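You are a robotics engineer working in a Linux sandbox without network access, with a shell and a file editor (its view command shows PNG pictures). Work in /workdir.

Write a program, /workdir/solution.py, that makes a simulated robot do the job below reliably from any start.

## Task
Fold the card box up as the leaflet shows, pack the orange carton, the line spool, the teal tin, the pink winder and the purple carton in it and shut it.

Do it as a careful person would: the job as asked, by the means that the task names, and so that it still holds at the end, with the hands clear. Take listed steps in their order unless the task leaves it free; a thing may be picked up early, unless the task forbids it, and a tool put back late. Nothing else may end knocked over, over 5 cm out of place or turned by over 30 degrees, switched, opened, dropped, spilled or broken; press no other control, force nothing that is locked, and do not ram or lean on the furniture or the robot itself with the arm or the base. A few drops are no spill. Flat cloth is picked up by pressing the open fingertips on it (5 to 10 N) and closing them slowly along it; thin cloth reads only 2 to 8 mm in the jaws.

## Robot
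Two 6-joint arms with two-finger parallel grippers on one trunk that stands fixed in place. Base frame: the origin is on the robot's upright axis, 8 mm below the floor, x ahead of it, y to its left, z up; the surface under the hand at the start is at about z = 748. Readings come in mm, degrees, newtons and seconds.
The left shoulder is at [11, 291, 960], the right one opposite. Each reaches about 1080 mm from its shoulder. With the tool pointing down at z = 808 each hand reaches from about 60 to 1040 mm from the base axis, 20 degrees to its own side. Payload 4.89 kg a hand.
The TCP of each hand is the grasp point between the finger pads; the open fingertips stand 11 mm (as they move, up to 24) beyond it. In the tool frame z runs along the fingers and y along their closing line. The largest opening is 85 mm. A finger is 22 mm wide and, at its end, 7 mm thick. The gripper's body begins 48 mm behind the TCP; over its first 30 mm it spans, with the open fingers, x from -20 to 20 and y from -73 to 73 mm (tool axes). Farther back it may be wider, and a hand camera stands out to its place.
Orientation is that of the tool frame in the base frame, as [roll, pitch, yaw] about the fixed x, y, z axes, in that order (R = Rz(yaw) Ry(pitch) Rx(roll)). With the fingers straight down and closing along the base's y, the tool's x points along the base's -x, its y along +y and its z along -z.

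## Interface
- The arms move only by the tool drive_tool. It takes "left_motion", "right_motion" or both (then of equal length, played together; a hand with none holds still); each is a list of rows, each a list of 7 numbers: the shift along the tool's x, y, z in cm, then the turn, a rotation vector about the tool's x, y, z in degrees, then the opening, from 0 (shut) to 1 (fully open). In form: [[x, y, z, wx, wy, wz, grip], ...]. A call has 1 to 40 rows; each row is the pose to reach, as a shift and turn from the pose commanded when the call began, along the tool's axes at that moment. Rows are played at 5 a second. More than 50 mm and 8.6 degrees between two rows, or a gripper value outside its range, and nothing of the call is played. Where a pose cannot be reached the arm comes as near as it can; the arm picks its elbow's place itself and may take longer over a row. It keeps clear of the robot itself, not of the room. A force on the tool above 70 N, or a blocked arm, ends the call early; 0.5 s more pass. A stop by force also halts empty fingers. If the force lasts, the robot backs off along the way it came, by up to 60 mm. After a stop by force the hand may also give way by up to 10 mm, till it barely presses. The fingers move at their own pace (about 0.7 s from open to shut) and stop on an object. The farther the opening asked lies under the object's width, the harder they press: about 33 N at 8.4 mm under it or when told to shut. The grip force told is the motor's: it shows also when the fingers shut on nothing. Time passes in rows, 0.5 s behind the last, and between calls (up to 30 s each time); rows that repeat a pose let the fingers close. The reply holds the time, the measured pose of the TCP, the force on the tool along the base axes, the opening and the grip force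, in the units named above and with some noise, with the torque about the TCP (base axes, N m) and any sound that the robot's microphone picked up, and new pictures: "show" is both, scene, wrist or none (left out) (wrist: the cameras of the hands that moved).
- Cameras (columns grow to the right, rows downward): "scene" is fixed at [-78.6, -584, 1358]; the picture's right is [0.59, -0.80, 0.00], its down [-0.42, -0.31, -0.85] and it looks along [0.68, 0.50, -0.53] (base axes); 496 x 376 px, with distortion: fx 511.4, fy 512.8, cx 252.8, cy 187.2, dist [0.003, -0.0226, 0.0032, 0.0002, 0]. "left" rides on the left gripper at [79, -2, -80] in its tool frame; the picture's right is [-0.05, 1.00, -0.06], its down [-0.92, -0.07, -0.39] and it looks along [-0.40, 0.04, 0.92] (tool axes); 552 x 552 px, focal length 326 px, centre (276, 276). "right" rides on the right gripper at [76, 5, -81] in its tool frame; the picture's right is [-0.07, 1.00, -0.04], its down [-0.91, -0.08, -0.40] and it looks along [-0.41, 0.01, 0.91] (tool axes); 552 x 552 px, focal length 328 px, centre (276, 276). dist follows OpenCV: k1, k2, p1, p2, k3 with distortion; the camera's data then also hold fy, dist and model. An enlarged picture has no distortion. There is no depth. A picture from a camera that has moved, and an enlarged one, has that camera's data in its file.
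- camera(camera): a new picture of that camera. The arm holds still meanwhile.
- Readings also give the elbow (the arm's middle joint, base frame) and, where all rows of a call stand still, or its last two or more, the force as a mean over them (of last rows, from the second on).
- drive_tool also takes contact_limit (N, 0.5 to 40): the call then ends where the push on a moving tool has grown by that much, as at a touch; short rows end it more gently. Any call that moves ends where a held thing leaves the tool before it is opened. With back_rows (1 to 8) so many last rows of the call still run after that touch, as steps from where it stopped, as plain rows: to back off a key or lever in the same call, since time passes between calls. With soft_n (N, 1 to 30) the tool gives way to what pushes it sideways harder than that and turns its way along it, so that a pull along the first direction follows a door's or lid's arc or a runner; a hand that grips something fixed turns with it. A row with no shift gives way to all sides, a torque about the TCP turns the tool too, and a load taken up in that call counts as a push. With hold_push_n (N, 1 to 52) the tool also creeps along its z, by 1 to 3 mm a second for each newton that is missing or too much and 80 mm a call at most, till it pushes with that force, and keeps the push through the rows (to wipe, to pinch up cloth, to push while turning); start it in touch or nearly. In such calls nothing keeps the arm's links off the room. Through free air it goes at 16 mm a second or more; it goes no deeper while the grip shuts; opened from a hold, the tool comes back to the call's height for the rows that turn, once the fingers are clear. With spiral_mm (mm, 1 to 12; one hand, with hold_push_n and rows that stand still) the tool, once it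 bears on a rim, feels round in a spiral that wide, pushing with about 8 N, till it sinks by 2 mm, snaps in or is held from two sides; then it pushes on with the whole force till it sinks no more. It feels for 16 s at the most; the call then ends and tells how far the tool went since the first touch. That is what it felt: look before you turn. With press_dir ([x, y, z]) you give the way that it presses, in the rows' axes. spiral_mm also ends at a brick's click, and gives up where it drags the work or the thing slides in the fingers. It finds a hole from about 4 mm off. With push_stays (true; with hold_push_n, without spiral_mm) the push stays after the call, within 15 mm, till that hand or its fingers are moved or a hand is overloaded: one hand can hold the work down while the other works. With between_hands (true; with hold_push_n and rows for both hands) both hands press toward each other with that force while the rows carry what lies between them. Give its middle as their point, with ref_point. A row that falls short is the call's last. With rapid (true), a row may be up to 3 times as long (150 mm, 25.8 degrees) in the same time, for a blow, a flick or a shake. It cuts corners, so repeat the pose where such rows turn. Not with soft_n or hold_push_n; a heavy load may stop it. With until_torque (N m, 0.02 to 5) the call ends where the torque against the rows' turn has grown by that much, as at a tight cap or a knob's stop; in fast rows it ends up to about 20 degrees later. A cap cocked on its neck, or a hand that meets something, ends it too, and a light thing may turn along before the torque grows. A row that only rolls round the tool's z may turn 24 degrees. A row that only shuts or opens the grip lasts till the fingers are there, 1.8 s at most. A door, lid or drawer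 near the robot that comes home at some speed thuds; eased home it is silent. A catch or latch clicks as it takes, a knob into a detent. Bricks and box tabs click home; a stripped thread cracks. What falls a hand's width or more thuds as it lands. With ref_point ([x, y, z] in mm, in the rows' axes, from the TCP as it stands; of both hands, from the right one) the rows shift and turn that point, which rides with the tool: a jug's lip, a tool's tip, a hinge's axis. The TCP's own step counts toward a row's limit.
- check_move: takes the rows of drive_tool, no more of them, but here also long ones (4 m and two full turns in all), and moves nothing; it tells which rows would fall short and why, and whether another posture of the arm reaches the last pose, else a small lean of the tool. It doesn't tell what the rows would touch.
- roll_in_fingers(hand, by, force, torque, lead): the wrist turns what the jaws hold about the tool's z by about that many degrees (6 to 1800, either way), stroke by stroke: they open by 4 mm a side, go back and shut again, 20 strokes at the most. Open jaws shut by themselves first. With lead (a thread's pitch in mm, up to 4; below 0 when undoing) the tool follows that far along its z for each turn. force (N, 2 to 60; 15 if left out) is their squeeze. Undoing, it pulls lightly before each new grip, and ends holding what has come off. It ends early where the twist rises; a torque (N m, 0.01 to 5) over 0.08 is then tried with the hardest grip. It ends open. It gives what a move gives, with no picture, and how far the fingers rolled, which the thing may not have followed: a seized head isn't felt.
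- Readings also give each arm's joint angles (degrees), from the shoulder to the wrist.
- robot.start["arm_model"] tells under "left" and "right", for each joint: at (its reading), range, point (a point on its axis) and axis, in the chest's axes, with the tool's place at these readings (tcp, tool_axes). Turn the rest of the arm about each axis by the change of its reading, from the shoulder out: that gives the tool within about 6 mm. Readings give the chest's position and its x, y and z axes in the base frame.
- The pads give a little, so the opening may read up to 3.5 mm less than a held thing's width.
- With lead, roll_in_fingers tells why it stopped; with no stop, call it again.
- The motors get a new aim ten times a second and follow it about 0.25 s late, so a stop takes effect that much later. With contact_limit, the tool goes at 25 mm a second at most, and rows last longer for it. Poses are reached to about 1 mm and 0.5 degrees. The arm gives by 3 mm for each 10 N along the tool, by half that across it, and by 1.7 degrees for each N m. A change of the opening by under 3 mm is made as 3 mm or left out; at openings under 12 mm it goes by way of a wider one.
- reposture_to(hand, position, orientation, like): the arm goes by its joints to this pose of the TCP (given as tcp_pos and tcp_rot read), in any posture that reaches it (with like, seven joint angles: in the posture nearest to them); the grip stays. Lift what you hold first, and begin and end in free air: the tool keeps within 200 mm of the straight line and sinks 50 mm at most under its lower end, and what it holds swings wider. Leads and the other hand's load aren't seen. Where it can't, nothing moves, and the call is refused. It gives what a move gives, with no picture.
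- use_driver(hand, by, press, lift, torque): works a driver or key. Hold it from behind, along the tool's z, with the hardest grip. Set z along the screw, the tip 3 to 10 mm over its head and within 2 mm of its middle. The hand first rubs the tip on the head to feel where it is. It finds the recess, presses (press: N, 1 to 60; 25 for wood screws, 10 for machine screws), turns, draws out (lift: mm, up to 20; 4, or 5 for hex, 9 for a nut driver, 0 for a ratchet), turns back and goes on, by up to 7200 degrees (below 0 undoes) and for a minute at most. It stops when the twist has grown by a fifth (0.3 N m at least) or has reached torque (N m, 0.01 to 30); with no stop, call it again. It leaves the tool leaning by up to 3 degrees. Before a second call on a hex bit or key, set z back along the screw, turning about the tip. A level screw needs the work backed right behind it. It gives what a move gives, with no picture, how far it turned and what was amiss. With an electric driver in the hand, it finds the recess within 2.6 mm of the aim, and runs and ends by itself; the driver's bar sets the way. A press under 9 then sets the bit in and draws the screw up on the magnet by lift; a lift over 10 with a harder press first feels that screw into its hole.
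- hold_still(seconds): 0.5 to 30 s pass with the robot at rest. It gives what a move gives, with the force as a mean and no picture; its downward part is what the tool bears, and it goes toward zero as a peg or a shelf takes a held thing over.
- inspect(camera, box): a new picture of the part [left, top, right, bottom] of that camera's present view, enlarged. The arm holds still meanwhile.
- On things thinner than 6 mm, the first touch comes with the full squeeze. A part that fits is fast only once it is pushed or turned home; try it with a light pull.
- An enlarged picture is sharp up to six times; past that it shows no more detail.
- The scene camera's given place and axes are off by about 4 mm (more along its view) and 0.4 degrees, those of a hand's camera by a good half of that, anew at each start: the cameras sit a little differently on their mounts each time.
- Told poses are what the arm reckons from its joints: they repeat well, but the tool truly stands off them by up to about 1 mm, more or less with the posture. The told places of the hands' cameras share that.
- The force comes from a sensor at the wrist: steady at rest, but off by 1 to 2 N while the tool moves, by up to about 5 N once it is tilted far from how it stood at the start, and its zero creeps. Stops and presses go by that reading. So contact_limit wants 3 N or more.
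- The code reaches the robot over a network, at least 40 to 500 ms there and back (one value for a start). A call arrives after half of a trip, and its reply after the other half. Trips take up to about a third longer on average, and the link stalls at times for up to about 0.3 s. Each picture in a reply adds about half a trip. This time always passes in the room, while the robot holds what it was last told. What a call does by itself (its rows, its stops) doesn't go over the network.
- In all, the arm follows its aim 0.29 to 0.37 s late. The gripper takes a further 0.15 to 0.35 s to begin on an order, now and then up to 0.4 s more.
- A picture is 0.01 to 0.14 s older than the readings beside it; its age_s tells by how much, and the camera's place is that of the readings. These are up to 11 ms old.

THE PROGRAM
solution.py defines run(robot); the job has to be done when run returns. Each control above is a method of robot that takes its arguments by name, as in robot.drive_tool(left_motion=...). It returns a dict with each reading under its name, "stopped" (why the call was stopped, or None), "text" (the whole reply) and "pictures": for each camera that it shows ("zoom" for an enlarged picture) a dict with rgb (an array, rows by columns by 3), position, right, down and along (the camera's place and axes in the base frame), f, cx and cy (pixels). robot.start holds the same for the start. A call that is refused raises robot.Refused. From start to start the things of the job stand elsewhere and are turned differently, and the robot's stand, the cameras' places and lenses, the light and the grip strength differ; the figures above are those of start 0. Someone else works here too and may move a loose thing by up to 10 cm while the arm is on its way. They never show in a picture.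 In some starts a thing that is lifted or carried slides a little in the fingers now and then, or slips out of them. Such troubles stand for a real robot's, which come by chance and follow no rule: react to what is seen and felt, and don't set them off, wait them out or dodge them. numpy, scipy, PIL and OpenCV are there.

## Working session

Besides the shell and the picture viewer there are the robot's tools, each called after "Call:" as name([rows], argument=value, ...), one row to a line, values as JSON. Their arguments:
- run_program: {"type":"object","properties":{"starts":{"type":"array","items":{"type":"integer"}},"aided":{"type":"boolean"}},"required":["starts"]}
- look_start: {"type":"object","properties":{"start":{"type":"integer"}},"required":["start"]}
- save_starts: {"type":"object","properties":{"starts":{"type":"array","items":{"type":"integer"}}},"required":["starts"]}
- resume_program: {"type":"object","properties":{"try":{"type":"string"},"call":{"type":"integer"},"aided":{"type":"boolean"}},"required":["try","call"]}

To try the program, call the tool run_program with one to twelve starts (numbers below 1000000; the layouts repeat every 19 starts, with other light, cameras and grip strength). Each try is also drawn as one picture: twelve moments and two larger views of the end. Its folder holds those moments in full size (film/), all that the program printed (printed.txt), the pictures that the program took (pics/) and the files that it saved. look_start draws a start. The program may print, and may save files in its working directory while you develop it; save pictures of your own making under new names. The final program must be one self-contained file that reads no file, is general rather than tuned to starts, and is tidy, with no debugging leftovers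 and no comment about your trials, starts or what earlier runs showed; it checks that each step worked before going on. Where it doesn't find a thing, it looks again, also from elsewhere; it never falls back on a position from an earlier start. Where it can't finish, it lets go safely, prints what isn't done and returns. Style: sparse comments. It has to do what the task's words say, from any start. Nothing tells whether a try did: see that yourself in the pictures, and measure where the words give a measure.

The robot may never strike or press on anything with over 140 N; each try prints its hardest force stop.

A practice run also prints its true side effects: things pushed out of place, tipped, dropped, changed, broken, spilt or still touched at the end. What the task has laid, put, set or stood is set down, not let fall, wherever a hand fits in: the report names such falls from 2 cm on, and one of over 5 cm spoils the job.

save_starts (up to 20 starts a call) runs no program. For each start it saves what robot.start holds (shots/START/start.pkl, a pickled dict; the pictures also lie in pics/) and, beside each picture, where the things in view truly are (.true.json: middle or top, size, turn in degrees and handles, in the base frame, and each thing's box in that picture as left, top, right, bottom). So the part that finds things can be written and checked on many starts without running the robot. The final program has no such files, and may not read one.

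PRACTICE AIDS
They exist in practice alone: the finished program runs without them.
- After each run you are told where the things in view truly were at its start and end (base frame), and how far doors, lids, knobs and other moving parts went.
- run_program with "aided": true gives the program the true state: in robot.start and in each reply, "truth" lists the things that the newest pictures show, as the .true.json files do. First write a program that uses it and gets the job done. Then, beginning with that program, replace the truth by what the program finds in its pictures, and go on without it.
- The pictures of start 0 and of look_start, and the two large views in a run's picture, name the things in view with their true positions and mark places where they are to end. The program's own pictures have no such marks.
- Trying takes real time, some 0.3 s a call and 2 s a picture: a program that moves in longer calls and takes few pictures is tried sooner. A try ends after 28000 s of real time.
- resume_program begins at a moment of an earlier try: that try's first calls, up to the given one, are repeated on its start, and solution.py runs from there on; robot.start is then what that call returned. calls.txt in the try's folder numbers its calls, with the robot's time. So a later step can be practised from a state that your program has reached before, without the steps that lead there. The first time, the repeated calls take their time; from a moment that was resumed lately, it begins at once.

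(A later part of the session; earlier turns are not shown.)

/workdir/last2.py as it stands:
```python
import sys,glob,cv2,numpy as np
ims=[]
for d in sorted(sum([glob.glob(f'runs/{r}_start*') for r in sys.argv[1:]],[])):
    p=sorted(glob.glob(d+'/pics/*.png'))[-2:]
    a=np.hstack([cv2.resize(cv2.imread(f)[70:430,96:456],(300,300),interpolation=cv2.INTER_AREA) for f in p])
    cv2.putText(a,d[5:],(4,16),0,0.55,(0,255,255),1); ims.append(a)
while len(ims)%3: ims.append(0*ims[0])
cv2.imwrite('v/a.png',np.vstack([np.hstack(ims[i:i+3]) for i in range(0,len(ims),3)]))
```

Call:
run_program(starts=[1932,1933,1934,1935,1936,1937,1938,1939,1940,1941,1942,1943])

```text
start 1932: the program ran to its end; ended at 940 s after 330 calls; force stops 0; side effects: none; picture: runs/086_start1932/film.png
truly, at the start (base frame, mm): card box middle [580.0, -210.0, 734.0], turned -109.0 degrees; orange carton middle [668.0, 68.0, 743.0], turned 167.0 degrees; card box inside top [581.0, -211.0, 736.0], turned -109.0 degrees; line spool middle [521.0, 35.0, 741.0], turned 101.0 degrees; teal tin middle [424.0, -299.0, 743.0], turned 4.0 degrees; pink winder middle [410.0, -467.0, 742.0], turned 72.0 degrees; purple carton middle [585.0, -441.0, 742.0], turned 153.0 degrees; card box left front ear middle [540.0, -80.0, 734.0], turned to -0.0 degrees (shut 90.0, open 0.0); card box left side middle [615.0, -105.0, 734.0], turned to 0.0 degrees (shut 90.0, open 0.0); card box left back ear middle [688.0, -131.0, 734.0], turned to 0.0 degrees (shut 90.0, open 0.0); card box front wall middle [505.0, -185.0, 734.0], turned to -0.0 degrees (shut 90.0, open 0.0); card box wall top middle [484.0, -178.0, 734.0], turned to -0.0 degrees (shut 90.0, open 0.0); card box inner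 wall middle [463.0, -171.0, 734.0], turned to -0.0 degrees (shut 90.0, open 0.0); card box right back ear middle [618.0, -340.0, 734.0], turned to 0.0 degrees (shut 90.0, open 0.0); card box right side middle [544.0, -315.0, 734.0], turned to 0.0 degrees (shut 90.0, open 0.0); card box right front ear middle [469.0, -290.0, 734.0], turned to -0.0 degrees (shut 90.0, open 0.0)
truly, at the end (base frame, mm): card box middle [606.0, -274.0, 734.0], turned -10.0 degrees; card box wall top middle [596.0, -330.0, 772.0], turned to 89.2 degrees (shut 90.0, open 0.0); card box front wall middle [595.0, -333.0, 753.0], turned to 89.2 degrees (shut 90.0, open 0.0); card box inner wall middle [596.0, -326.0, 754.0], turned to 89.7 degrees (shut 90.0, open 0.0); card box lid flap middle [597.0, -321.0, 757.0], turned to 85.5 degrees (shut 90.0, open 0.0); card box lid middle [607.0, -267.0, 772.0], turned to 93.7 degrees (shut 90.0, open 0.0); card box right lid wing middle [692.0, -285.0, 758.0], turned to 91.6 degrees (shut 90.0, open 0.0); card box right side middle [695.0, -291.0, 753.0], turned to 92.0 degrees (shut 90.0, open 0.0); card box left lid wing middle [521.0, -254.0, 758.0], turned to 92.5 degrees (shut 90.0, open 0.0); card box left side middle [516.0, -258.0, 753.0], turned to 89.9 degrees (shut 90.0, open 0.0); card box back wall middle [616.0, -215.0, 753.0], turned to 86.7 degrees (shut 90.0, open 0.0); primer tin middle [933.0, -547.0, 760.0], turned -36.0 degrees; card box leaflet middle [944.0, -148.0, 865.0], turned -95.0 degrees
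truly, parts that move: card box left front ear turns from 90 (shut) to 0 (open) degrees: -0 at the start, -69.9 to 168.6 on the way, 89.5 at the end; card box left side turns from 90 (shut) to 0 (open) degrees: 0 at the start, 0 to 157.7 on the way, 89.9 at the end; card box left back ear turns from 90 (shut) to 0 (open) degrees: 0 at the start, -69.8 to 169.9 on the way, 89.2 at the end; card box front wall turns from 90 (shut) to 0 (open) degrees: -0 at the start, -0 to 91.6 on the way, 89.2 at the end; card box wall top turns from 90 (shut) to 0 (open) degrees: -0 at the start, -0 to 97.2 on the way, 89.2 at the end; card box inner wall turns from 90 (shut) to 0 (open) degrees: -0 at the start, -0 to 105.7 on the way, 89.7 at the end; card box right back ear turns from 90 (shut) to 0 (open) degrees: 0 at the start, -72.5 to 167.2 on the way, 89.4 at the end; card box right side turns from 90 (shut) to 0 (open) degrees: 0 at the start, 0 to 158.5 on the way, 92 at the end
The box is folded, packed and shut.

start 1933: the program ran to its end; ended at 909 s after 331 calls; force stops 1, the hardest at 70 N; side effects: none; picture: runs/086_start1933/film.png
truly, at the start (base frame, mm): card box middle [521.0, -92.0, 745.0], turned -125.0 degrees; orange carton middle [771.0, -11.0, 753.0], turned -83.0 degrees; card box inside top [522.0, -93.0, 747.0], turned -125.0 degrees; line spool middle [620.0, 101.0, 753.0], turned 28.0 degrees; teal tin middle [598.0, -460.0, 753.0], turned -15.0 degrees; pink winder middle [417.0, -277.0, 753.0], turned -101.0 degrees; purple carton middle [761.0, -344.0, 754.0], turned 10.0 degrees; card box right lid wing middle [589.0, -263.0, 745.0], turned to 0.0 degrees (shut 90.0, open 0.0); card box left front ear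 middle [519.0, 44.0, 745.0], turned to 0.0 degrees (shut 90.0, open 0.0); card box left side middle [584.0, -1.0, 745.0], turned to 0.0 degrees (shut 90.0, open 0.0); card box left back ear middle [648.0, -46.0, 745.0], turned to 0.0 degrees (shut 90.0, open 0.0); card box front wall middle [457.0, -47.0, 745.0], turned to -0.0 degrees (shut 90.0, open 0.0); card box wall top middle [438.0, -34.0, 745.0], turned to -0.0 degrees (shut 90.0, open 0.0); card box right back ear middle [521.0, -227.0, 745.0], turned to 0.0 degrees (shut 90.0, open 0.0); card box inner wall middle [420.0, -22.0, 745.0], turned to -0.0 degrees (shut 90.0, open 0.0); card box lid flap middle [701.0, -218.0, 745.0], turned to 0.0 degrees (shut 90.0, open 0.0)
truly, at the end (base frame, mm): card box middle [587.0, -198.0, 745.0], turned -10.0 degrees; card box wall top middle [577.0, -253.0, 783.0], turned to 89.8 degrees (shut 90.0, open 0.0); card box front wall middle [576.0, -256.0, 765.0], turned to 89.2 degrees (shut 90.0, open 0.0); card box inner wall middle [577.0, -249.0, 765.0], turned to 89.1 degrees (shut 90.0, open 0.0); card box lid flap middle [578.0, -245.0, 767.0], turned to 85.2 degrees (shut 90.0, open 0.0); card box lid middle [588.0, -191.0, 783.0], turned to 94.0 degrees (shut 90.0, open 0.0); card box right side middle [676.0, -214.0, 765.0], turned to 91.9 degrees (shut 90.0, open 0.0); card box left side middle [497.0, -181.0, 765.0], turned to 90.1 degrees (shut 90.0, open 0.0); card box back wall middle [597.0, -138.0, 765.0], turned to 86.7 degrees (shut 90.0, open 0.0); primer tin middle [942.0, -524.0, 768.0], turned -56.0 degrees
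truly, parts that move: card box right lid wing turns from 90 (shut) to 0 (open) degrees: 0 at the start, 0 to 163.3 on the way, 92.8 at the end; card box left front ear turns from 90 (shut) to 0 (open) degrees: 0 at the start, -71.1 to 171.4 on the way, 89.5 at the end; card box left side turns from 90 (shut) to 0 (open) degrees: 0 at the start, 0 to 158.1 on the way, 90.1 at the end; card box left back ear turns from 90 (shut) to 0 (open) degrees: 0 at the start, -71.1 to 170.4 on the way, 89.3 at the end; card box front wall turns from 90 (shut) to 0 (open) degrees: -0 at the start, -0 to 91.7 on the way, 89.2 at the end; card box wall top turns from 90 (shut) to 0 (open) degrees: -0 at the start, -0 to 97.2 on the way, 89.8 at the end; card box right back ear turns from 90 (shut) to 0 (open) degrees: 0 at the start, -70.9 to 169.7 on the way, 89.4 at the end; card box inner wall turns from 90 (shut) to 0 (open) degrees: -0 at the start, -0 to 100 on the way, 89.1 at the end
Setback: stopped in row 5 (right hand): the force on the tool passed its limit at 70 N (the readings are from after the stop); the commanded pose is now the measured one.
The box is folded, packed and shut.

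start 1934: the program ran to its end; ended at 1024 s after 321 calls; force stops 0; side effects: none; picture: runs/086_start1934/film.png
truly, at the start (base frame, mm): card box middle [575.0, -139.0, 744.0], turned -135.0 degrees; orange carton middle [600.0, 117.0, 752.0], turned 9.0 degrees; card box inside top [576.0, -141.0, 745.0], turned -135.0 degrees; line spool middle [705.0, 77.0, 752.0], turned -73.0 degrees; teal tin middle [548.0, -323.0, 753.0], turned 87.0 degrees; pink winder middle [667.0, -469.0, 752.0], turned -88.0 degrees; purple carton middle [671.0, -398.0, 752.0], turned 59.0 degrees; card box left front ear middle [597.0, -5.0, 744.0], turned to 0.0 degrees (shut 90.0, open 0.0); card box right lid wing middle [611.0, -320.0, 744.0], turned to 0.0 degrees (shut 90.0, open 0.0); card box inner wall middle [488.0, -52.0, 744.0], turned to 0.0 degrees (shut 90.0, open 0.0); card box wall top middle [504.0, -68.0, 744.0], turned to -0.0 degrees (shut 90.0, open 0.0); card box front wall middle [519.0, -84.0, 744.0], turned to -0.0 degrees (shut 90.0, open 0.0); card box left side middle [653.0, -62.0, 744.0], turned to 0.0 degrees (shut 90.0, open 0.0); card box lid flap middle [729.0, -296.0, 744.0], turned to 0.0 degrees (shut 90.0, open 0.0); card box right back ear middle [551.0, -272.0, 744.0], turned to 0.0 degrees (shut 90.0, open 0.0); card box lid middle [681.0, -247.0, 744.0], turned to -0.0 degrees (shut 90.0, open 0.0)
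truly, at the end (base frame, mm): card box middle [618.0, -248.0, 744.0], turned -10.0 degrees; card box inside top [619.0, -246.0, 745.0], turned -10.0 degrees; card box wall top middle [608.0, -303.0, 782.0], turned to 89.1 degrees (shut 90.0, open 0.0); card box front wall middle [608.0, -306.0, 763.0], turned to 89.2 degrees (shut 90.0, open 0.0); card box inner wall middle [609.0, -299.0, 763.0], turned to 89.8 degrees (shut 90.0, open 0.0); card box lid flap middle [610.0, -295.0, 767.0], turned to 85.7 degrees (shut 90.0, open 0.0); card box lid middle [620.0, -241.0, 782.0], turned to 93.4 degrees (shut 90.0, open 0.0); card box right side middle [708.0, -264.0, 763.0], turned to 91.9 degrees (shut 90.0, open 0.0); card box left side middle [528.0, -231.0, 763.0], turned to 89.9 degrees (shut 90.0, open 0.0); card box back wall middle [629.0, -188.0, 763.0], turned to 86.7 degrees (shut 90.0, open 0.0); primer tin middle [986.0, -530.0, 769.0], turned -44.0 degrees
truly, parts that move: card box left front ear turns from 90 (shut) to 0 (open) degrees: 0 at the start, -69.3 to 170.3 on the way, 89.5 at the end; card box right lid wing turns from 90 (shut) to 0 (open) degrees: 0 at the start, 0 to 163.3 on the way, 94 at the end; card box inner wall turns from 90 (shut) to 0 (open) degrees: 0 at the start, 0 to 104.6 on the way, 89.8 at the end; card box wall top turns from 90 (shut) to 0 (open) degrees: -0 at the start, -0 to 97 on the way, 89.1 at the end; card box front wall turns from 90 (shut) to 0 (open) degrees: -0 at the start, -0 to 91.7 on the way, 89.2 at the end; card box left side turns from 90 (shut) to 0 (open) degrees: 0 at the start, 0 to 157.5 on the way, 89.9 at the end; card box lid flap turns from 90 (shut) to 0 (open) degrees: 0 at the start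, 0 to 126.8 on the way, 85.7 at the end; card box right back ear turns from 90 (shut) to 0 (open) degrees: 0 at the start, -69.4 to 167.9 on the way, 89.4 at the end
The box is folded, packed and shut.

start 1935: the program ran to its end; ended at 1030 s after 326 calls; force stops 0; side effects: none; picture: runs/086_start1935/film.png
truly, at the start (base frame, mm): card box middle [488.0, 165.0, 744.0], turned -65.0 degrees; orange carton middle [523.0, -35.0, 752.0], turned 150.0 degrees; card box inside top [490.0, 166.0, 745.0], turned -65.0 degrees; line spool middle [606.0, -132.0, 752.0], turned 161.0 degrees; teal tin middle [734.0, 26.0, 753.0], turned -103.0 degrees; pink winder middle [427.0, 352.0, 752.0], turned 133.0 degrees; purple carton middle [464.0, 446.0, 752.0], turned -77.0 degrees; card box right side middle [536.0, 65.0, 744.0], turned to 0.0 degrees (shut 90.0, open 0.0); card box right back ear middle [605.0, 98.0, 744.0], turned to 0.0 degrees (shut 90.0, open 0.0); card box left lid wing middle [584.0, 322.0, 744.0], turned to 0.0 degrees (shut 90.0, open 0.0); card box right front ear middle [464.0, 31.0, 744.0], turned to 0.0 degrees (shut 90.0, open 0.0); card box left back ear middle [511.0, 298.0, 744.0], turned to 0.0 degrees (shut 90.0, open 0.0); card box right lid wing middle [670.0, 140.0, 744.0], turned to 0.0 degrees (shut 90.0, open 0.0); card box lid flap middle [687.0, 259.0, 744.0], turned to 0.0 degrees (shut 90.0, open 0.0); card box lid middle [625.0, 230.0, 744.0], turned to -0.0 degrees (shut 90.0, open 0.0); card box left side middle [441.0, 265.0, 744.0], turned to 0.0 degrees (shut 90.0, open 0.0)
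truly, at the end (base frame, mm): card box wall top middle [552.0, 39.0, 782.0], turned to 88.3 degrees (shut 90.0, open 0.0); card box front wall middle [551.0, 36.0, 763.0], turned to 89.2 degrees (shut 90.0, open 0.0); card box inner wall middle [553.0, 43.0, 763.0], turned to 90.6 degrees (shut 90.0, open 0.0); card box lid flap middle [553.0, 48.0, 766.0], turned to 85.2 degrees (shut 90.0, open 0.0); card box lid middle [563.0, 102.0, 781.0], turned to 94.0 degrees (shut 90.0, open 0.0); card box right side middle [651.0, 78.0, 763.0], turned to 92.0 degrees (shut 90.0, open 0.0); card box left lid wing middle [478.0, 115.0, 767.0], turned to 92.3 degrees (shut 90.0, open 0.0); card box left side middle [472.0, 111.0, 763.0], turned to 89.5 degrees (shut 90.0, open 0.0); card box back wall middle [573.0, 154.0, 763.0], turned to 86.7 degrees (shut 90.0, open 0.0); card box leaflet middle [910.0, 270.0, 875.0], turned -87.0 degrees
truly, parts that move: card box right side turns from 90 (shut) to 0 (open) degrees: 0 at the start, 0 to 157.8 on the way, 92 at the end; card box right back ear turns from 90 (shut) to 0 (open) degrees: 0 at the start, -70.2 to 168.5 on the way, 89.4 at the end; card box left lid wing turns from 90 (shut) to 0 (open) degrees: 0 at the start, 0 to 161.3 on the way, 92.3 at the end; card box right front ear turns from 90 (shut) to 0 (open) degrees: 0 at the start, -70.2 to 170 on the way, 89.5 at the end; card box left back ear turns from 90 (shut) to 0 (open) degrees: 0 at the start, -72.1 to 167.9 on the way, 89.2 at the end; card box right lid wing turns from 90 (shut) to 0 (open) degrees: 0 at the start, 0 to 163.8 on the way, 93.9 at the end; card box lid flap turns from 90 (shut) to 0 (open) degrees: 0 at the start, 0 to 126.9 on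 the way, 85.2 at the end; card box lid turns from 90 (shut) to 0 (open) degrees: -0 at the start, -0.1 to 94 on the way, 94 at the end
The box is folded, packed and shut.

start 1936: the program ran to its end; ended at 1032 s after 367 calls; force stops 2, the hardest at 70 N; side effects: none; picture: runs/086_start1936/film.png
truly, at the start (base frame, mm): card box middle [567.0, 210.0, 749.0], turned -114.0 degrees; orange carton middle [447.0, 422.0, 758.0], turned -70.0 degrees; card box inside top [568.0, 209.0, 751.0], turned -114.0 degrees; line spool middle [652.0, -66.0, 756.0], turned 136.0 degrees; teal tin middle [731.0, -46.0, 757.0], turned -56.0 degrees; pink winder middle [698.0, 383.0, 758.0], turned 177.0 degrees; purple carton middle [579.0, -12.0, 758.0], turned -146.0 degrees; card box right lid wing middle [666.0, 55.0, 749.0], turned to 0.0 degrees (shut 90.0, open 0.0); card box left front ear middle [539.0, 343.0, 749.0], turned to 0.0 degrees (shut 90.0, open 0.0); card box right back ear middle [593.0, 78.0, 749.0], turned to 0.0 degrees (shut 90.0, open 0.0); card box inner wall middle [455.0, 259.0, 749.0], turned to 0.0 degrees (shut 90.0, open 0.0); card box wall top middle [475.0, 250.0, 749.0], turned to -0.0 degrees (shut 90.0, open 0.0); card box front wall middle [495.0, 241.0, 749.0], turned to -0.0 degrees (shut 90.0, open 0.0); card box left side middle [611.0, 311.0, 749.0], turned to 0.0 degrees (shut 90.0, open 0.0); card box right side middle [522.0, 109.0, 749.0], turned to 0.0 degrees (shut 90.0, open 0.0); card box left back ear middle [682.0, 279.0, 749.0], turned to 0.0 degrees (shut 90.0, open 0.0)
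truly, at the end (base frame, mm): card box middle [606.0, 111.0, 749.0], turned -10.0 degrees; card box wall top middle [596.0, 56.0, 788.0], turned to 86.9 degrees (shut 90.0, open 0.0); card box front wall middle [595.0, 53.0, 768.0], turned to 89.2 degrees (shut 90.0, open 0.0); card box inner wall middle [596.0, 60.0, 769.0], turned to 92.0 degrees (shut 90.0, open 0.0); card box lid flap middle [597.0, 64.0, 770.0], turned to 84.6 degrees (shut 90.0, open 0.0); card box lid middle [607.0, 118.0, 786.0], turned to 94.7 degrees (shut 90.0, open 0.0); card box right side middle [695.0, 95.0, 768.0], turned to 92.0 degrees (shut 90.0, open 0.0); card box left side middle [516.0, 127.0, 768.0], turned to 89.6 degrees (shut 90.0, open 0.0); card box back wall middle [617.0, 170.0, 768.0], turned to 86.8 degrees (shut 90.0, open 0.0); card box leaflet middle [916.0, 277.0, 880.0], turned -79.0 degrees
truly, parts that move: card box right lid wing turns from 90 (shut) to 0 (open) degrees: 0 at the start, 0 to 164 on the way, 93.3 at the end; card box left front ear turns from 90 (shut) to 0 (open) degrees: 0 at the start, -71.7 to 167.9 on the way, 89.5 at the end; card box right back ear turns from 90 (shut) to 0 (open) degrees: 0 at the start, -68.9 to 170.1 on the way, 89.4 at the end; card box inner wall turns from 90 (shut) to 0 (open) degrees: 0 at the start, 0 to 105.4 on the way, 92 at the end; card box wall top turns from 90 (shut) to 0 (open) degrees: -0 at the start, -0 to 97.2 on the way, 86.9 at the end; card box front wall turns from 90 (shut) to 0 (open) degrees: -0 at the start, -0 to 91.8 on the way, 89.2 at the end; card box left side turns from 90 (shut) to 0 (open) degrees: 0 at the start, 0 to 158.3 on the way, 89.6 at the end; card box right side turns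 from 90 (shut) to 0 (open) degrees: 0 at the start, 0 to 157.4 on the way, 92 at the end
Setback: stopped in row 3 (left hand): the force on the tool passed its limit at 70 N (the readings are from after the stop); the commanded pose is now the measured one.
Setback: stopped in row 3 (left hand): the force on the tool passed its limit at 70 N (the readings are from after the stop); the commanded pose is now the measured one.
The box is folded, packed and shut.

start 1937: the program ran to its end; ended at 901 s after 329 calls; force stops 0; side effects: none; picture: runs/086_start1937/film.png
truly, at the start (base frame, mm): card box middle [464.0, 71.0, 749.0], turned -56.0 degrees; orange carton middle [582.0, 341.0, 757.0], turned 105.0 degrees; card box inside top [466.0, 72.0, 750.0], turned -56.0 degrees; line spool middle [386.0, 289.0, 756.0], turned -75.0 degrees; teal tin middle [744.0, -21.0, 758.0], turned -106.0 degrees; pink winder middle [571.0, -120.0, 756.0], turned 106.0 degrees; purple carton middle [630.0, -164.0, 757.0], turned 86.0 degrees; card box right side middle [526.0, -21.0, 749.0], turned to 0.0 degrees (shut 90.0, open 0.0); card box right front ear middle [460.0, -65.0, 749.0], turned to 0.0 degrees (shut 90.0, open 0.0); card box right back ear middle [590.0, 23.0, 749.0], turned to 0.0 degrees (shut 90.0, open 0.0); card box left lid wing middle [535.0, 241.0, 749.0], turned to 0.0 degrees (shut 90.0, open 0.0); card box left back ear middle [467.0, 206.0, 749.0], turned to 0.0 degrees (shut 90.0, open 0.0); card box right lid wing middle [648.0, 73.0, 749.0], turned to 0.0 degrees (shut 90.0, open 0.0); card box left side middle [402.0, 163.0, 749.0], turned to 0.0 degrees (shut 90.0, open 0.0); card box lid middle [590.0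, 156.0, 749.0], turned to -0.0 degrees (shut 90.0, open 0.0); card box back wall middle [529.0, 115.0, 749.0], turned to -0.0 degrees (shut 90.0, open 0.0)
truly, at the end (base frame, mm): card box wall top middle [530.0, -36.0, 787.0], turned to 89.2 degrees (shut 90.0, open 0.0); card box front wall middle [529.0, -39.0, 768.0], turned to 89.2 degrees (shut 90.0, open 0.0); card box inner wall middle [530.0, -32.0, 768.0], turned to 89.7 degrees (shut 90.0, open 0.0); card box lid flap middle [531.0, -28.0, 770.0], turned to 85.0 degrees (shut 90.0, open 0.0); card box lid middle [541.0, 26.0, 786.0], turned to 94.2 degrees (shut 90.0, open 0.0); card box right side middle [629.0, 3.0, 768.0], turned to 92.0 degrees (shut 90.0, open 0.0); card box left side middle [450.0, 35.0, 768.0], turned to 89.9 degrees (shut 90.0, open 0.0); card box back wall middle [551.0, 78.0, 768.0], turned to 86.8 degrees (shut 90.0, open 0.0); card box leaflet middle [922.0, 218.0, 880.0], turned -82.0 degrees
truly, parts that move: card box right side turns from 90 (shut) to 0 (open) degrees: 0 at the start, 0 to 158.1 on the way, 92 at the end; card box right front ear turns from 90 (shut) to 0 (open) degrees: 0 at the start, -71.3 to 170.2 on the way, 89.5 at the end; card box right back ear turns from 90 (shut) to 0 (open) degrees: 0 at the start, -71.2 to 168.6 on the way, 89.4 at the end; card box left lid wing turns from 90 (shut) to 0 (open) degrees: 0 at the start, 0 to 161 on the way, 91.4 at the end; card box left back ear turns from 90 (shut) to 0 (open) degrees: 0 at the start, -69.8 to 166.9 on the way, 89.2 at the end; card box right lid wing turns from 90 (shut) to 0 (open) degrees: 0 at the start, 0 to 162.8 on the way, 92.6 at the end; card box left side turns from 90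 (shut) to 0 (open) degrees: 0 at the start, 0 to 157.7 on the way, 89.9 at the end; card box lid turns from 90 (shut) to 0 (open) degrees: -0 at the start, -0 to 94.2 on the way, 94.2 at the end
The box is folded, packed and shut.

start 1938: the program ran to its end; ended at 1093 s after 374 calls; force stops 0; side effects: none; picture: runs/086_start1938/film.png
truly, at the start (base frame, mm): card box middle [528.0, -104.0, 749.0], turned -115.0 degrees; orange carton middle [741.0, 33.0, 758.0], turned -52.0 degrees; card box inside top [529.0, -104.0, 751.0], turned -115.0 degrees; line spool middle [491.0, -358.0, 756.0], turned 98.0 degrees; teal tin middle [441.0, -260.0, 758.0], turned -56.0 degrees; pink winder middle [697.0, -350.0, 757.0], turned 174.0 degrees; purple carton middle [472.0, 95.0, 757.0], turned 112.0 degrees; card box left side middle [574.0, -3.0, 749.0], turned to 0.0 degrees (shut 90.0, open 0.0); card box left front ear middle [501.0, 30.0, 749.0], turned to 0.0 degrees (shut 90.0, open 0.0); card box right lid wing middle [626.0, -259.0, 749.0], turned to 0.0 degrees (shut 90.0, open 0.0); card box right back ear middle [552.0, -236.0, 749.0], turned to 0.0 degrees (shut 90.0, open 0.0); card box left back ear middle [644.0, -35.0, 749.0], turned to 0.0 degrees (shut 90.0, open 0.0); card box front wall middle [456.0, -71.0, 749.0], turned to -0.0 degrees (shut 90.0, open 0.0); card box wall top middle [436.0, -62.0, 749.0], turned to -0.0 degrees (shut 90.0, open 0.0); card box right side middle [482.0, -204.0, 749.0], turned to 0.0 degrees (shut 90.0, open 0.0); card box inner wall middle [416.0, -53.0, 749.0], turned to 0.0 degrees (shut 90.0, open 0.0)
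truly, at the end (base frame, mm): card box middle [582.0, -204.0, 749.0], turned -10.0 degrees; card box inside top [582.0, -203.0, 751.0], turned -10.0 degrees; card box wall top middle [572.0, -259.0, 787.0], turned to 88.4 degrees (shut 90.0, open 0.0); card box front wall middle [571.0, -263.0, 768.0], turned to 89.2 degrees (shut 90.0, open 0.0); card box inner wall middle [573.0, -256.0, 769.0], turned to 90.5 degrees (shut 90.0, open 0.0); card box lid flap middle [573.0, -251.0, 771.0], turned to 85.2 degrees (shut 90.0, open 0.0); card box lid middle [583.0, -197.0, 786.0], turned to 94.1 degrees (shut 90.0, open 0.0); card box right side middle [671.0, -221.0, 768.0], turned to 91.8 degrees (shut 90.0, open 0.0); card box left side middle [492.0, -188.0, 768.0], turned to 89.9 degrees (shut 90.0, open 0.0); card box back wall middle [593.0, -145.0, 768.0], turned to 86.7 degrees (shut 90.0, open 0.0); primer tin middle [940.0, -443.0, 772.0], turned -94.0 degrees
truly, parts that move: card box left side turns from 90 (shut) to 0 (open) degrees: 0 at the start, 0 to 158.1 on the way, 89.9 at the end; card box left front ear turns from 90 (shut) to 0 (open) degrees: 0 at the start, -71.3 to 169.3 on the way, 89.5 at the end; card box right lid wing turns from 90 (shut) to 0 (open) degrees: 0 at the start, 0 to 163.5 on the way, 93.7 at the end; card box right back ear turns from 90 (shut) to 0 (open) degrees: 0 at the start, -72.1 to 167.9 on the way, 89.3 at the end; card box left back ear turns from 90 (shut) to 0 (open) degrees: 0 at the start, -71.3 to 167.8 on the way, 89.2 at the end; card box front wall turns from 90 (shut) to 0 (open) degrees: -0 at the start, -0.1 to 91.8 on the way, 89.2 at the end; card box wall top turns from 90 (shut) to 0 (open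) degrees: -0 at the start, -0 to 96.7 on the way, 88.4 at the end; card box right side turns from 90 (shut) to 0 (open) degrees: 0 at the start, 0 to 158.4 on the way, 91.8 at the end
Setback: the lid does not come down.
The box is folded, packed and shut.

start 1939: the program ran to its end; ended at 872 s after 334 calls; force stops 0; side effects: none; picture: runs/086_start1939/film.png
truly, at the start (base frame, mm): card box middle [563.0, -187.0, 741.0], turned 33.0 degrees; orange carton middle [700.0, -18.0, 750.0], turned -94.0 degrees; card box inside top [562.0, -185.0, 743.0], turned 33.0 degrees; line spool middle [608.0, -395.0, 749.0], turned 8.0 degrees; teal tin middle [408.0, -288.0, 751.0], turned 144.0 degrees; pink winder middle [470.0, -460.0, 750.0], turned -171.0 degrees; purple carton middle [590.0, 71.0, 750.0], turned 111.0 degrees; card box right lid wing middle [563.0, -3.0, 741.0], turned to 0.0 degrees (shut 90.0, open 0.0); card box right back ear middle [613.0, -61.0, 741.0], turned to 0.0 degrees (shut 90.0, open 0.0); card box lid middle [480.0, -60.0, 741.0], turned to -0.0 degrees (shut 90.0, open 0.0); card box back wall middle [520.0, -121.0, 741.0], turned to -0.0 degrees (shut 90.0, open 0.0); card box lid flap middle [442.0, -3.0, 741.0], turned to 0.0 degrees (shut 90.0, open 0.0); card box right side middle [656.0, -126.0, 741.0], turned to 0.0 degrees (shut 90.0, open 0.0); card box left lid wing middle [394.0, -114.0, 741.0], turned to 0.0 degrees (shut 90.0, open 0.0); card box left back ear middle [428.0, -183.0, 741.0], turned to 0.0 degrees (shut 90.0, open 0.0); card box right front ear middle [699.0, -192.0, 741.0], turned to 0.0 degrees (shut 90.0, open 0.0)
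truly, at the end (base frame, mm): card box middle [566.0, -223.0, 741.0], turned -10.0 degrees; card box wall top middle [556.0, -278.0, 780.0], turned to 89.4 degrees (shut 90.0, open 0.0); card box front wall middle [555.0, -281.0, 761.0], turned to 89.2 degrees (shut 90.0, open 0.0); card box lid flap middle [557.0, -270.0, 766.0], turned to 86.1 degrees (shut 90.0, open 0.0); card box inner wall middle [557.0, -274.0, 761.0], turned to 89.5 degrees (shut 90.0, open 0.0); card box lid middle [567.0, -216.0, 780.0], turned to 92.9 degrees (shut 90.0, open 0.0); card box right side middle [655.0, -239.0, 761.0], turned to 91.9 degrees (shut 90.0, open 0.0); card box left lid wing middle [482.0, -203.0, 766.0], turned to 92.3 degrees (shut 90.0, open 0.0); card box left side middle [476.0, -207.0, 761.0], turned to 89.6 degrees (shut 90.0, open 0.0); card box back wall middle [577.0, -164.0, 761.0], turned to 86.6 degrees (shut 90.0, open 0.0); card box leaflet middle [916.0, -268.0, 873.0], turned -106.0 degrees
truly, parts that move: card box right lid wing turns from 90 (shut) to 0 (open) degrees: 0 at the start, 0 to 162.9 on the way, 92.5 at the end; card box right back ear turns from 90 (shut) to 0 (open) degrees: 0 at the start, -69.8 to 167.4 on the way, 89.3 at the end; card box lid turns from 90 (shut) to 0 (open) degrees: -0 at the start, -0 to 92.9 on the way, 92.9 at the end; card box back wall turns from 90 (shut) to 0 (open) degrees: -0 at the start, -0.4 to 91.2 on the way, 86.6 at the end; card box lid flap turns from 90 (shut) to 0 (open) degrees: 0 at the start, 0 to 127.3 on the way, 86.1 at the end; card box right side turns from 90 (shut) to 0 (open) degrees: 0 at the start, 0 to 157.7 on the way, 91.9 at the end; card box left lid wing turns from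 90 (shut) to 0 (open) degrees: 0 at the start, 0 to 162.6 on the way, 92.3 at the end; card box left back ear turns from 90 (shut) to 0 (open) degrees: 0 at the start, -68.2 to 166.7 on the way, 89.2 at the end
The box is folded, packed and shut.

start 1940: the program ran to its end; ended at 911 s after 313 calls; force stops 0; side effects: none; picture: runs/086_start1940/film.png
truly, at the start (base frame, mm): card box middle [559.0, 77.0, 745.0], turned -70.0 degrees; orange carton middle [646.0, 365.0, 754.0], turned -136.0 degrees; card box inside top [560.0, 77.0, 747.0], turned -70.0 degrees; line spool middle [520.0, 253.0, 753.0], turned -148.0 degrees; teal tin middle [509.0, -148.0, 755.0], turned -113.0 degrees; pink winder middle [464.0, -233.0, 753.0], turned 131.0 degrees; purple carton middle [622.0, -258.0, 754.0], turned 36.0 degrees; card box left lid wing middle [669.0, 223.0, 745.0], turned to 0.0 degrees (shut 90.0, open 0.0); card box left back ear middle [594.0, 207.0, 745.0], turned to 0.0 degrees (shut 90.0, open 0.0); card box left side middle [521.0, 181.0, 745.0], turned to 0.0 degrees (shut 90.0, open 0.0); card box lid middle [701.0, 128.0, 745.0], turned to -0.0 degrees (shut 90.0, open 0.0); card box back wall middle [632.0, 103.0, 745.0], turned to -0.0 degrees (shut 90.0, open 0.0); card box lid flap middle [765.0, 151.0, 745.0], turned to 0.0 degrees (shut 90.0, open 0.0); card box right side middle [596.0, -28.0, 745.0], turned to 0.0 degrees (shut 90.0, open 0.0); card box right front ear middle [521.0, -54.0, 745.0], turned to 0.0 degrees (shut 90.0, open 0.0); card box left front ear middle [447.0, 154.0, 745.0], turned to 0.0 degrees (shut 90.0, open 0.0)
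truly, at the end (base frame, mm): card box wall top middle [595.0, -45.0, 783.0], turned to 87.7 degrees (shut 90.0, open 0.0); card box front wall middle [594.0, -48.0, 764.0], turned to 89.2 degrees (shut 90.0, open 0.0); card box inner wall middle [595.0, -41.0, 765.0], turned to 91.3 degrees (shut 90.0, open 0.0); card box lid flap middle [596.0, -37.0, 768.0], turned to 85.4 degrees (shut 90.0, open 0.0); card box lid middle [606.0, 17.0, 783.0], turned to 93.8 degrees (shut 90.0, open 0.0); card box right side middle [694.0, -6.0, 764.0], turned to 92.0 degrees (shut 90.0, open 0.0); card box left lid wing middle [520.0, 30.0, 769.0], turned to 92.1 degrees (shut 90.0, open 0.0); card box left side middle [514.0, 27.0, 764.0], turned to 89.6 degrees (shut 90.0, open 0.0); card box back wall middle [615.0, 69.0, 764.0], turned to 86.7 degrees (shut 90.0, open 0.0)
truly, parts that move: card box left lid wing turns from 90 (shut) to 0 (open) degrees: 0 at the start, 0 to 161.6 on the way, 92.1 at the end; card box left back ear turns from 90 (shut) to 0 (open) degrees: 0 at the start, -72.9 to 165.8 on the way, 89.2 at the end; card box left side turns from 90 (shut) to 0 (open) degrees: 0 at the start, 0 to 158.7 on the way, 89.6 at the end; card box lid turns from 90 (shut) to 0 (open) degrees: -0 at the start, -0 to 93.8 on the way, 93.8 at the end; card box back wall turns from 90 (shut) to 0 (open) degrees: -0 at the start, -0.2 to 91.6 on the way, 86.7 at the end; card box lid flap turns from 90 (shut) to 0 (open) degrees: 0 at the start, 0 to 126.2 on the way, 85.4 at the end; card box right side turns from 90 (shut) to 0 (open) degrees: 0 at the start, 0 to 157.9 on the way, 92 at the end; card box right front ear turns from 90 (shut) to 0 (open) degrees: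 0 at the start, -70.5 to 171 on the way, 89.5 at the end
The box is folded, packed and shut.

start 1941: the program ran to its end; ended at 911 s after 328 calls; force stops 0; side effects: none; picture: runs/086_start1941/film.png
truly, at the start (base frame, mm): card box middle [577.0, -115.0, 742.0], turned -3.0 degrees; orange carton middle [764.0, 285.0, 752.0], turned 30.0 degrees; card box inside top [577.0, -113.0, 744.0], turned -3.0 degrees; line spool middle [430.0, 151.0, 750.0], turned 115.0 degrees; teal tin middle [782.0, -93.0, 751.0], turned 167.0 degrees; pink winder middle [626.0, -314.0, 750.0], turned -75.0 degrees; purple carton middle [769.0, -201.0, 751.0], turned -73.0 degrees; card box lid flap middle [587.0, 105.0, 742.0], turned to 0.0 degrees (shut 90.0, open 0.0); card box left lid wing middle [483.0, 43.0, 742.0], turned to 0.0 degrees (shut 90.0, open 0.0); card box inner wall middle [571.0, -237.0, 742.0], turned to 0.0 degrees (shut 90.0, open 0.0); card box lid middle [584.0, 36.0, 742.0], turned to -0.0 degrees (shut 90.0, open 0.0); card box wall top middle [572.0, -215.0, 742.0], turned to -0.0 degrees (shut 90.0, open 0.0); card box right front ear middle [684.0, -199.0, 742.0], turned to 0.0 degrees (shut 90.0, open 0.0); card box front wall middle [573.0, -193.0, 742.0], turned to -0.0 degrees (shut 90.0, open 0.0); card box right lid wing middle [685.0, 34.0, 742.0], turned to 0.0 degrees (shut 90.0, open 0.0); card box right side middle [687.0, -120.0, 742.0], turned to 0.0 degrees (shut 90.0, open 0.0)
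truly, at the end (base frame, mm): card box middle [612.0, -153.0, 742.0], turned -10.0 degrees; card box inside top [612.0, -151.0, 744.0], turned -10.0 degrees; card box wall top middle [602.0, -208.0, 781.0], turned to 88.6 degrees (shut 90.0, open 0.0); card box front wall middle [601.0, -211.0, 762.0], turned to 89.2 degrees (shut 90.0, open 0.0); card box inner wall middle [602.0, -204.0, 762.0], turned to 90.3 degrees (shut 90.0, open 0.0); card box lid flap middle [603.0, -200.0, 765.0], turned to 85.4 degrees (shut 90.0, open 0.0); card box lid middle [613.0, -146.0, 780.0], turned to 93.8 degrees (shut 90.0, open 0.0); card box right side middle [701.0, -169.0, 762.0], turned to 92.0 degrees (shut 90.0, open 0.0); card box left lid wing middle [528.0, -132.0, 766.0], turned to 92.5 degrees (shut 90.0, open 0.0); card box left side middle [522.0, -136.0, 762.0], turned to 89.6 degrees (shut 90.0, open 0.0); card box back wall middle [622.0, -93.0, 762.0], turned to 86.7 degrees (shut 90.0, open 0.0)
truly, parts that move: card box lid flap turns from 90 (shut) to 0 (open) degrees: 0 at the start, 0 to 127.1 on the way, 85.4 at the end; card box left lid wing turns from 90 (shut) to 0 (open) degrees: 0 at the start, 0 to 161.7 on the way, 92.5 at the end; card box inner wall turns from 90 (shut) to 0 (open) degrees: 0 at the start, 0 to 106.1 on the way, 90.3 at the end; card box lid turns from 90 (shut) to 0 (open) degrees: -0 at the start, -0 to 93.8 on the way, 93.8 at the end; card box wall top turns from 90 (shut) to 0 (open) degrees: -0 at the start, -0 to 97.1 on the way, 88.6 at the end; card box right front ear turns from 90 (shut) to 0 (open) degrees: 0 at the start, -71.2 to 169.5 on the way, 89.5 at the end; card box front wall turns from 90 (shut)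 to 0 (open) degrees: -0 at the start, -0 to 91.7 on the way, 89.2 at the end; card box right lid wing turns from 90 (shut) to 0 (open) degrees: 0 at the start, 0 to 164.6 on the way, 93.9 at the end
The box is folded, packed and shut.

start 1942: the program ran to its end; ended at 1026 s after 344 calls; force stops 0; side effects: none; picture: runs/086_start1942/film.png
truly, at the start (base frame, mm): card box middle [663.0, -19.0, 748.0], turned -116.0 degrees; orange carton middle [604.0, 192.0, 757.0], turned 63.0 degrees; card box inside top [665.0, -20.0, 749.0], turned -116.0 degrees; line spool middle [732.0, -255.0, 755.0], turned -48.0 degrees; teal tin middle [531.0, -220.0, 756.0], turned -140.0 degrees; pink winder middle [621.0, -259.0, 757.0], turned 174.0 degrees; purple carton middle [792.0, 198.0, 756.0], turned 42.0 degrees; card box left front ear middle [640.0, 114.0, 748.0], turned to 0.0 degrees (shut 90.0, open 0.0); card box left side middle [712.0, 80.0, 748.0], turned to 0.0 degrees (shut 90.0, open 0.0); card box wall top middle [573.0, 24.0, 748.0], turned to -0.0 degrees (shut 90.0, open 0.0); card box front wall middle [593.0, 15.0, 748.0], turned to -0.0 degrees (shut 90.0, open 0.0); card box inner wall middle [553.0, 34.0, 748.0], turned to 0.0 degrees (shut 90.0, open 0.0); card box left back ear middle [781.0, 46.0, 748.0], turned to 0.0 degrees (shut 90.0, open 0.0); card box right back ear middle [685.0, -152.0, 748.0], turned to 0.0 degrees (shut 90.0, open 0.0); card box right lid wing middle [758.0, -177.0, 748.0], turned to 0.0 degrees (shut 90.0, open 0.0); card box right side middle [615.0, -119.0, 748.0], turned to 0.0 degrees (shut 90.0, open 0.0)
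truly, at the end (base frame, mm): card box inside top [676.0, -119.0, 749.0], turned -10.0 degrees; card box wall top middle [666.0, -175.0, 786.0], turned to 87.7 degrees (shut 90.0, open 0.0); card box front wall middle [665.0, -179.0, 767.0], turned to 89.2 degrees (shut 90.0, open 0.0); card box inner wall middle [667.0, -172.0, 768.0], turned to 91.2 degrees (shut 90.0, open 0.0); card box lid flap middle [668.0, -167.0, 770.0], turned to 85.4 degrees (shut 90.0, open 0.0); card box lid middle [677.0, -113.0, 785.0], turned to 93.8 degrees (shut 90.0, open 0.0); card box right side middle [766.0, -136.0, 767.0], turned to 92.0 degrees (shut 90.0, open 0.0); card box left lid wing middle [592.0, -100.0, 772.0], turned to 92.8 degrees (shut 90.0, open 0.0); card box left side middle [586.0, -104.0, 767.0], turned to 90.3 degrees (shut 90.0, open 0.0); card box back wall middle [687.0, -61.0, 767.0], turned to 86.7 degrees (shut 90.0, open 0.0); primer tin middle [1041.0, -365.0, 771.0], turned -105.0 degrees
truly, parts that move: card box left front ear turns from 90 (shut) to 0 (open) degrees: 0 at the start, -71.6 to 166.6 on the way, 89.5 at the end; card box left side turns from 90 (shut) to 0 (open) degrees: 0 at the start, 0 to 158.2 on the way, 90.3 at the end; card box wall top turns from 90 (shut) to 0 (open) degrees: -0 at the start, -0 to 97.4 on the way, 87.7 at the end; card box front wall turns from 90 (shut) to 0 (open) degrees: -0 at the start, -0 to 91.5 on the way, 89.2 at the end; card box inner wall turns from 90 (shut) to 0 (open) degrees: 0 at the start, 0 to 104.4 on the way, 91.2 at the end; card box left back ear turns from 90 (shut) to 0 (open) degrees: 0 at the start, -71.5 to 170.2 on the way, 89.3 at the end; card box right back ear turns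 from 90 (shut) to 0 (open) degrees: 0 at the start, -70.1 to 167.9 on the way, 89.4 at the end; card box right lid wing turns from 90 (shut) to 0 (open) degrees: 0 at the start, 0 to 163.8 on the way, 94 at the end
The box is folded, packed and shut.

start 1943: the program ran to its end; ended at 919 s after 346 calls; force stops 0; side effects: none; picture: runs/086_start1943/film.png
truly, at the start (base frame, mm): card box middle [687.0, -49.0, 732.0], turned -75.0 degrees; orange carton middle [507.0, -216.0, 741.0], turned -52.0 degrees; card box inside top [689.0, -49.0, 733.0], turned -75.0 degrees; line spool middle [610.0, -377.0, 740.0], turned 57.0 degrees; teal tin middle [593.0, -284.0, 740.0], turned 132.0 degrees; pink winder middle [693.0, 177.0, 739.0], turned -156.0 degrees; purple carton middle [900.0, 110.0, 740.0], turned -117.0 degrees; card box right front ear middle [640.0, -176.0, 732.0], turned to 0.0 degrees (shut 90.0, open 0.0); card box right side middle [717.0, -156.0, 732.0], turned to 0.0 degrees (shut 90.0, open 0.0); card box inner wall middle [569.0, -81.0, 732.0], turned to 0.0 degrees (shut 90.0, open 0.0); card box wall top middle [590.0, -75.0, 732.0], turned to -0.0 degrees (shut 90.0, open 0.0); card box front wall middle [612.0, -70.0, 732.0], turned to -0.0 degrees (shut 90.0, open 0.0); card box right back ear middle [791.0, -135.0, 732.0], turned to 0.0 degrees (shut 90.0, open 0.0); card box left back ear middle [733.0, 78.0, 732.0], turned to 0.0 degrees (shut 90.0, open 0.0); card box left side middle [658.0, 58.0, 732.0], turned to 0.0 degrees (shut 90.0, open 0.0); card box back wall middle [763.0, -28.0, 732.0], turned to -0.0 degrees (shut 90.0, open 0.0)
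truly, at the end (base frame, mm): card box middle [696.0, -117.0, 732.0], turned -10.0 degrees; card box inside top [696.0, -115.0, 733.0], turned -10.0 degrees; card box wall top middle [686.0, -172.0, 770.0], turned to 88.0 degrees (shut 90.0, open 0.0); card box front wall middle [685.0, -175.0, 751.0], turned to 89.2 degrees (shut 90.0, open 0.0); card box inner wall middle [686.0, -168.0, 751.0], turned to 90.9 degrees (shut 90.0, open 0.0); card box lid flap middle [687.0, -164.0, 754.0], turned to 85.5 degrees (shut 90.0, open 0.0); card box lid middle [697.0, -110.0, 769.0], turned to 93.7 degrees (shut 90.0, open 0.0); card box right side middle [785.0, -133.0, 751.0], turned to 92.0 degrees (shut 90.0, open 0.0); card box left side middle [605.0, -100.0, 751.0], turned to 89.4 degrees (shut 90.0, open 0.0); card box back wall middle [706.0, -57.0, 751.0], turned to 86.7 degrees (shut 90.0, open 0.0); primer tin middle [1021.0, -465.0, 758.0], turned -73.0 degrees; card box leaflet middle [1063.0, -155.0, 863.0], turned -114.0 degrees
truly, parts that move: card box right front ear turns from 90 (shut) to 0 (open) degrees: 0 at the start, -66.3 to 168.4 on the way, 89.5 at the end; card box right side turns from 90 (shut) to 0 (open) degrees: 0 at the start, 0 to 156.6 on the way, 92 at the end; card box inner wall turns from 90 (shut) to 0 (open) degrees: 0 at the start, 0 to 105 on the way, 90.9 at the end; card box wall top turns from 90 (shut) to 0 (open) degrees: -0 at the start, -0 to 97.2 on the way, 88 at the end; card box front wall turns from 90 (shut) to 0 (open) degrees: -0 at the start, -0 to 91.7 on the way, 89.2 at the end; card box right back ear turns from 90 (shut) to 0 (open) degrees: 0 at the start, -66.2 to 167.2 on the way, 89.4 at the end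; card box left back ear turns from 90 (shut) to 0 (open) degrees: 0 at the start, -66.9 to 167.8 on the way, 89.2 at the end; card box left side turns from 90 (shut) to 0 (open) degrees: 0 at the start, 0 to 156.8 on the way, 89.4 at the end
Setback: nothing is in the fingers.
Setback: stopped in row 7 (left hand): the held thing left the tool; the commanded pose is now the measured one.
The box is folded, packed and shut.
```

```bash
cd /workdir && md5sum solution.py && python3 last2.py 086; for s in 1933 1936 1938 1943; do echo "# $s"; grep -v "s drive_tool$\|s hold_still$" runs/086_start$s/calls.txt | cut -c1-200 | head -20; done
```

```text
6c4950ae564967abe5ca341cb9994055  solution.py
# 1933
# 1936
# 1938
# 1943
```

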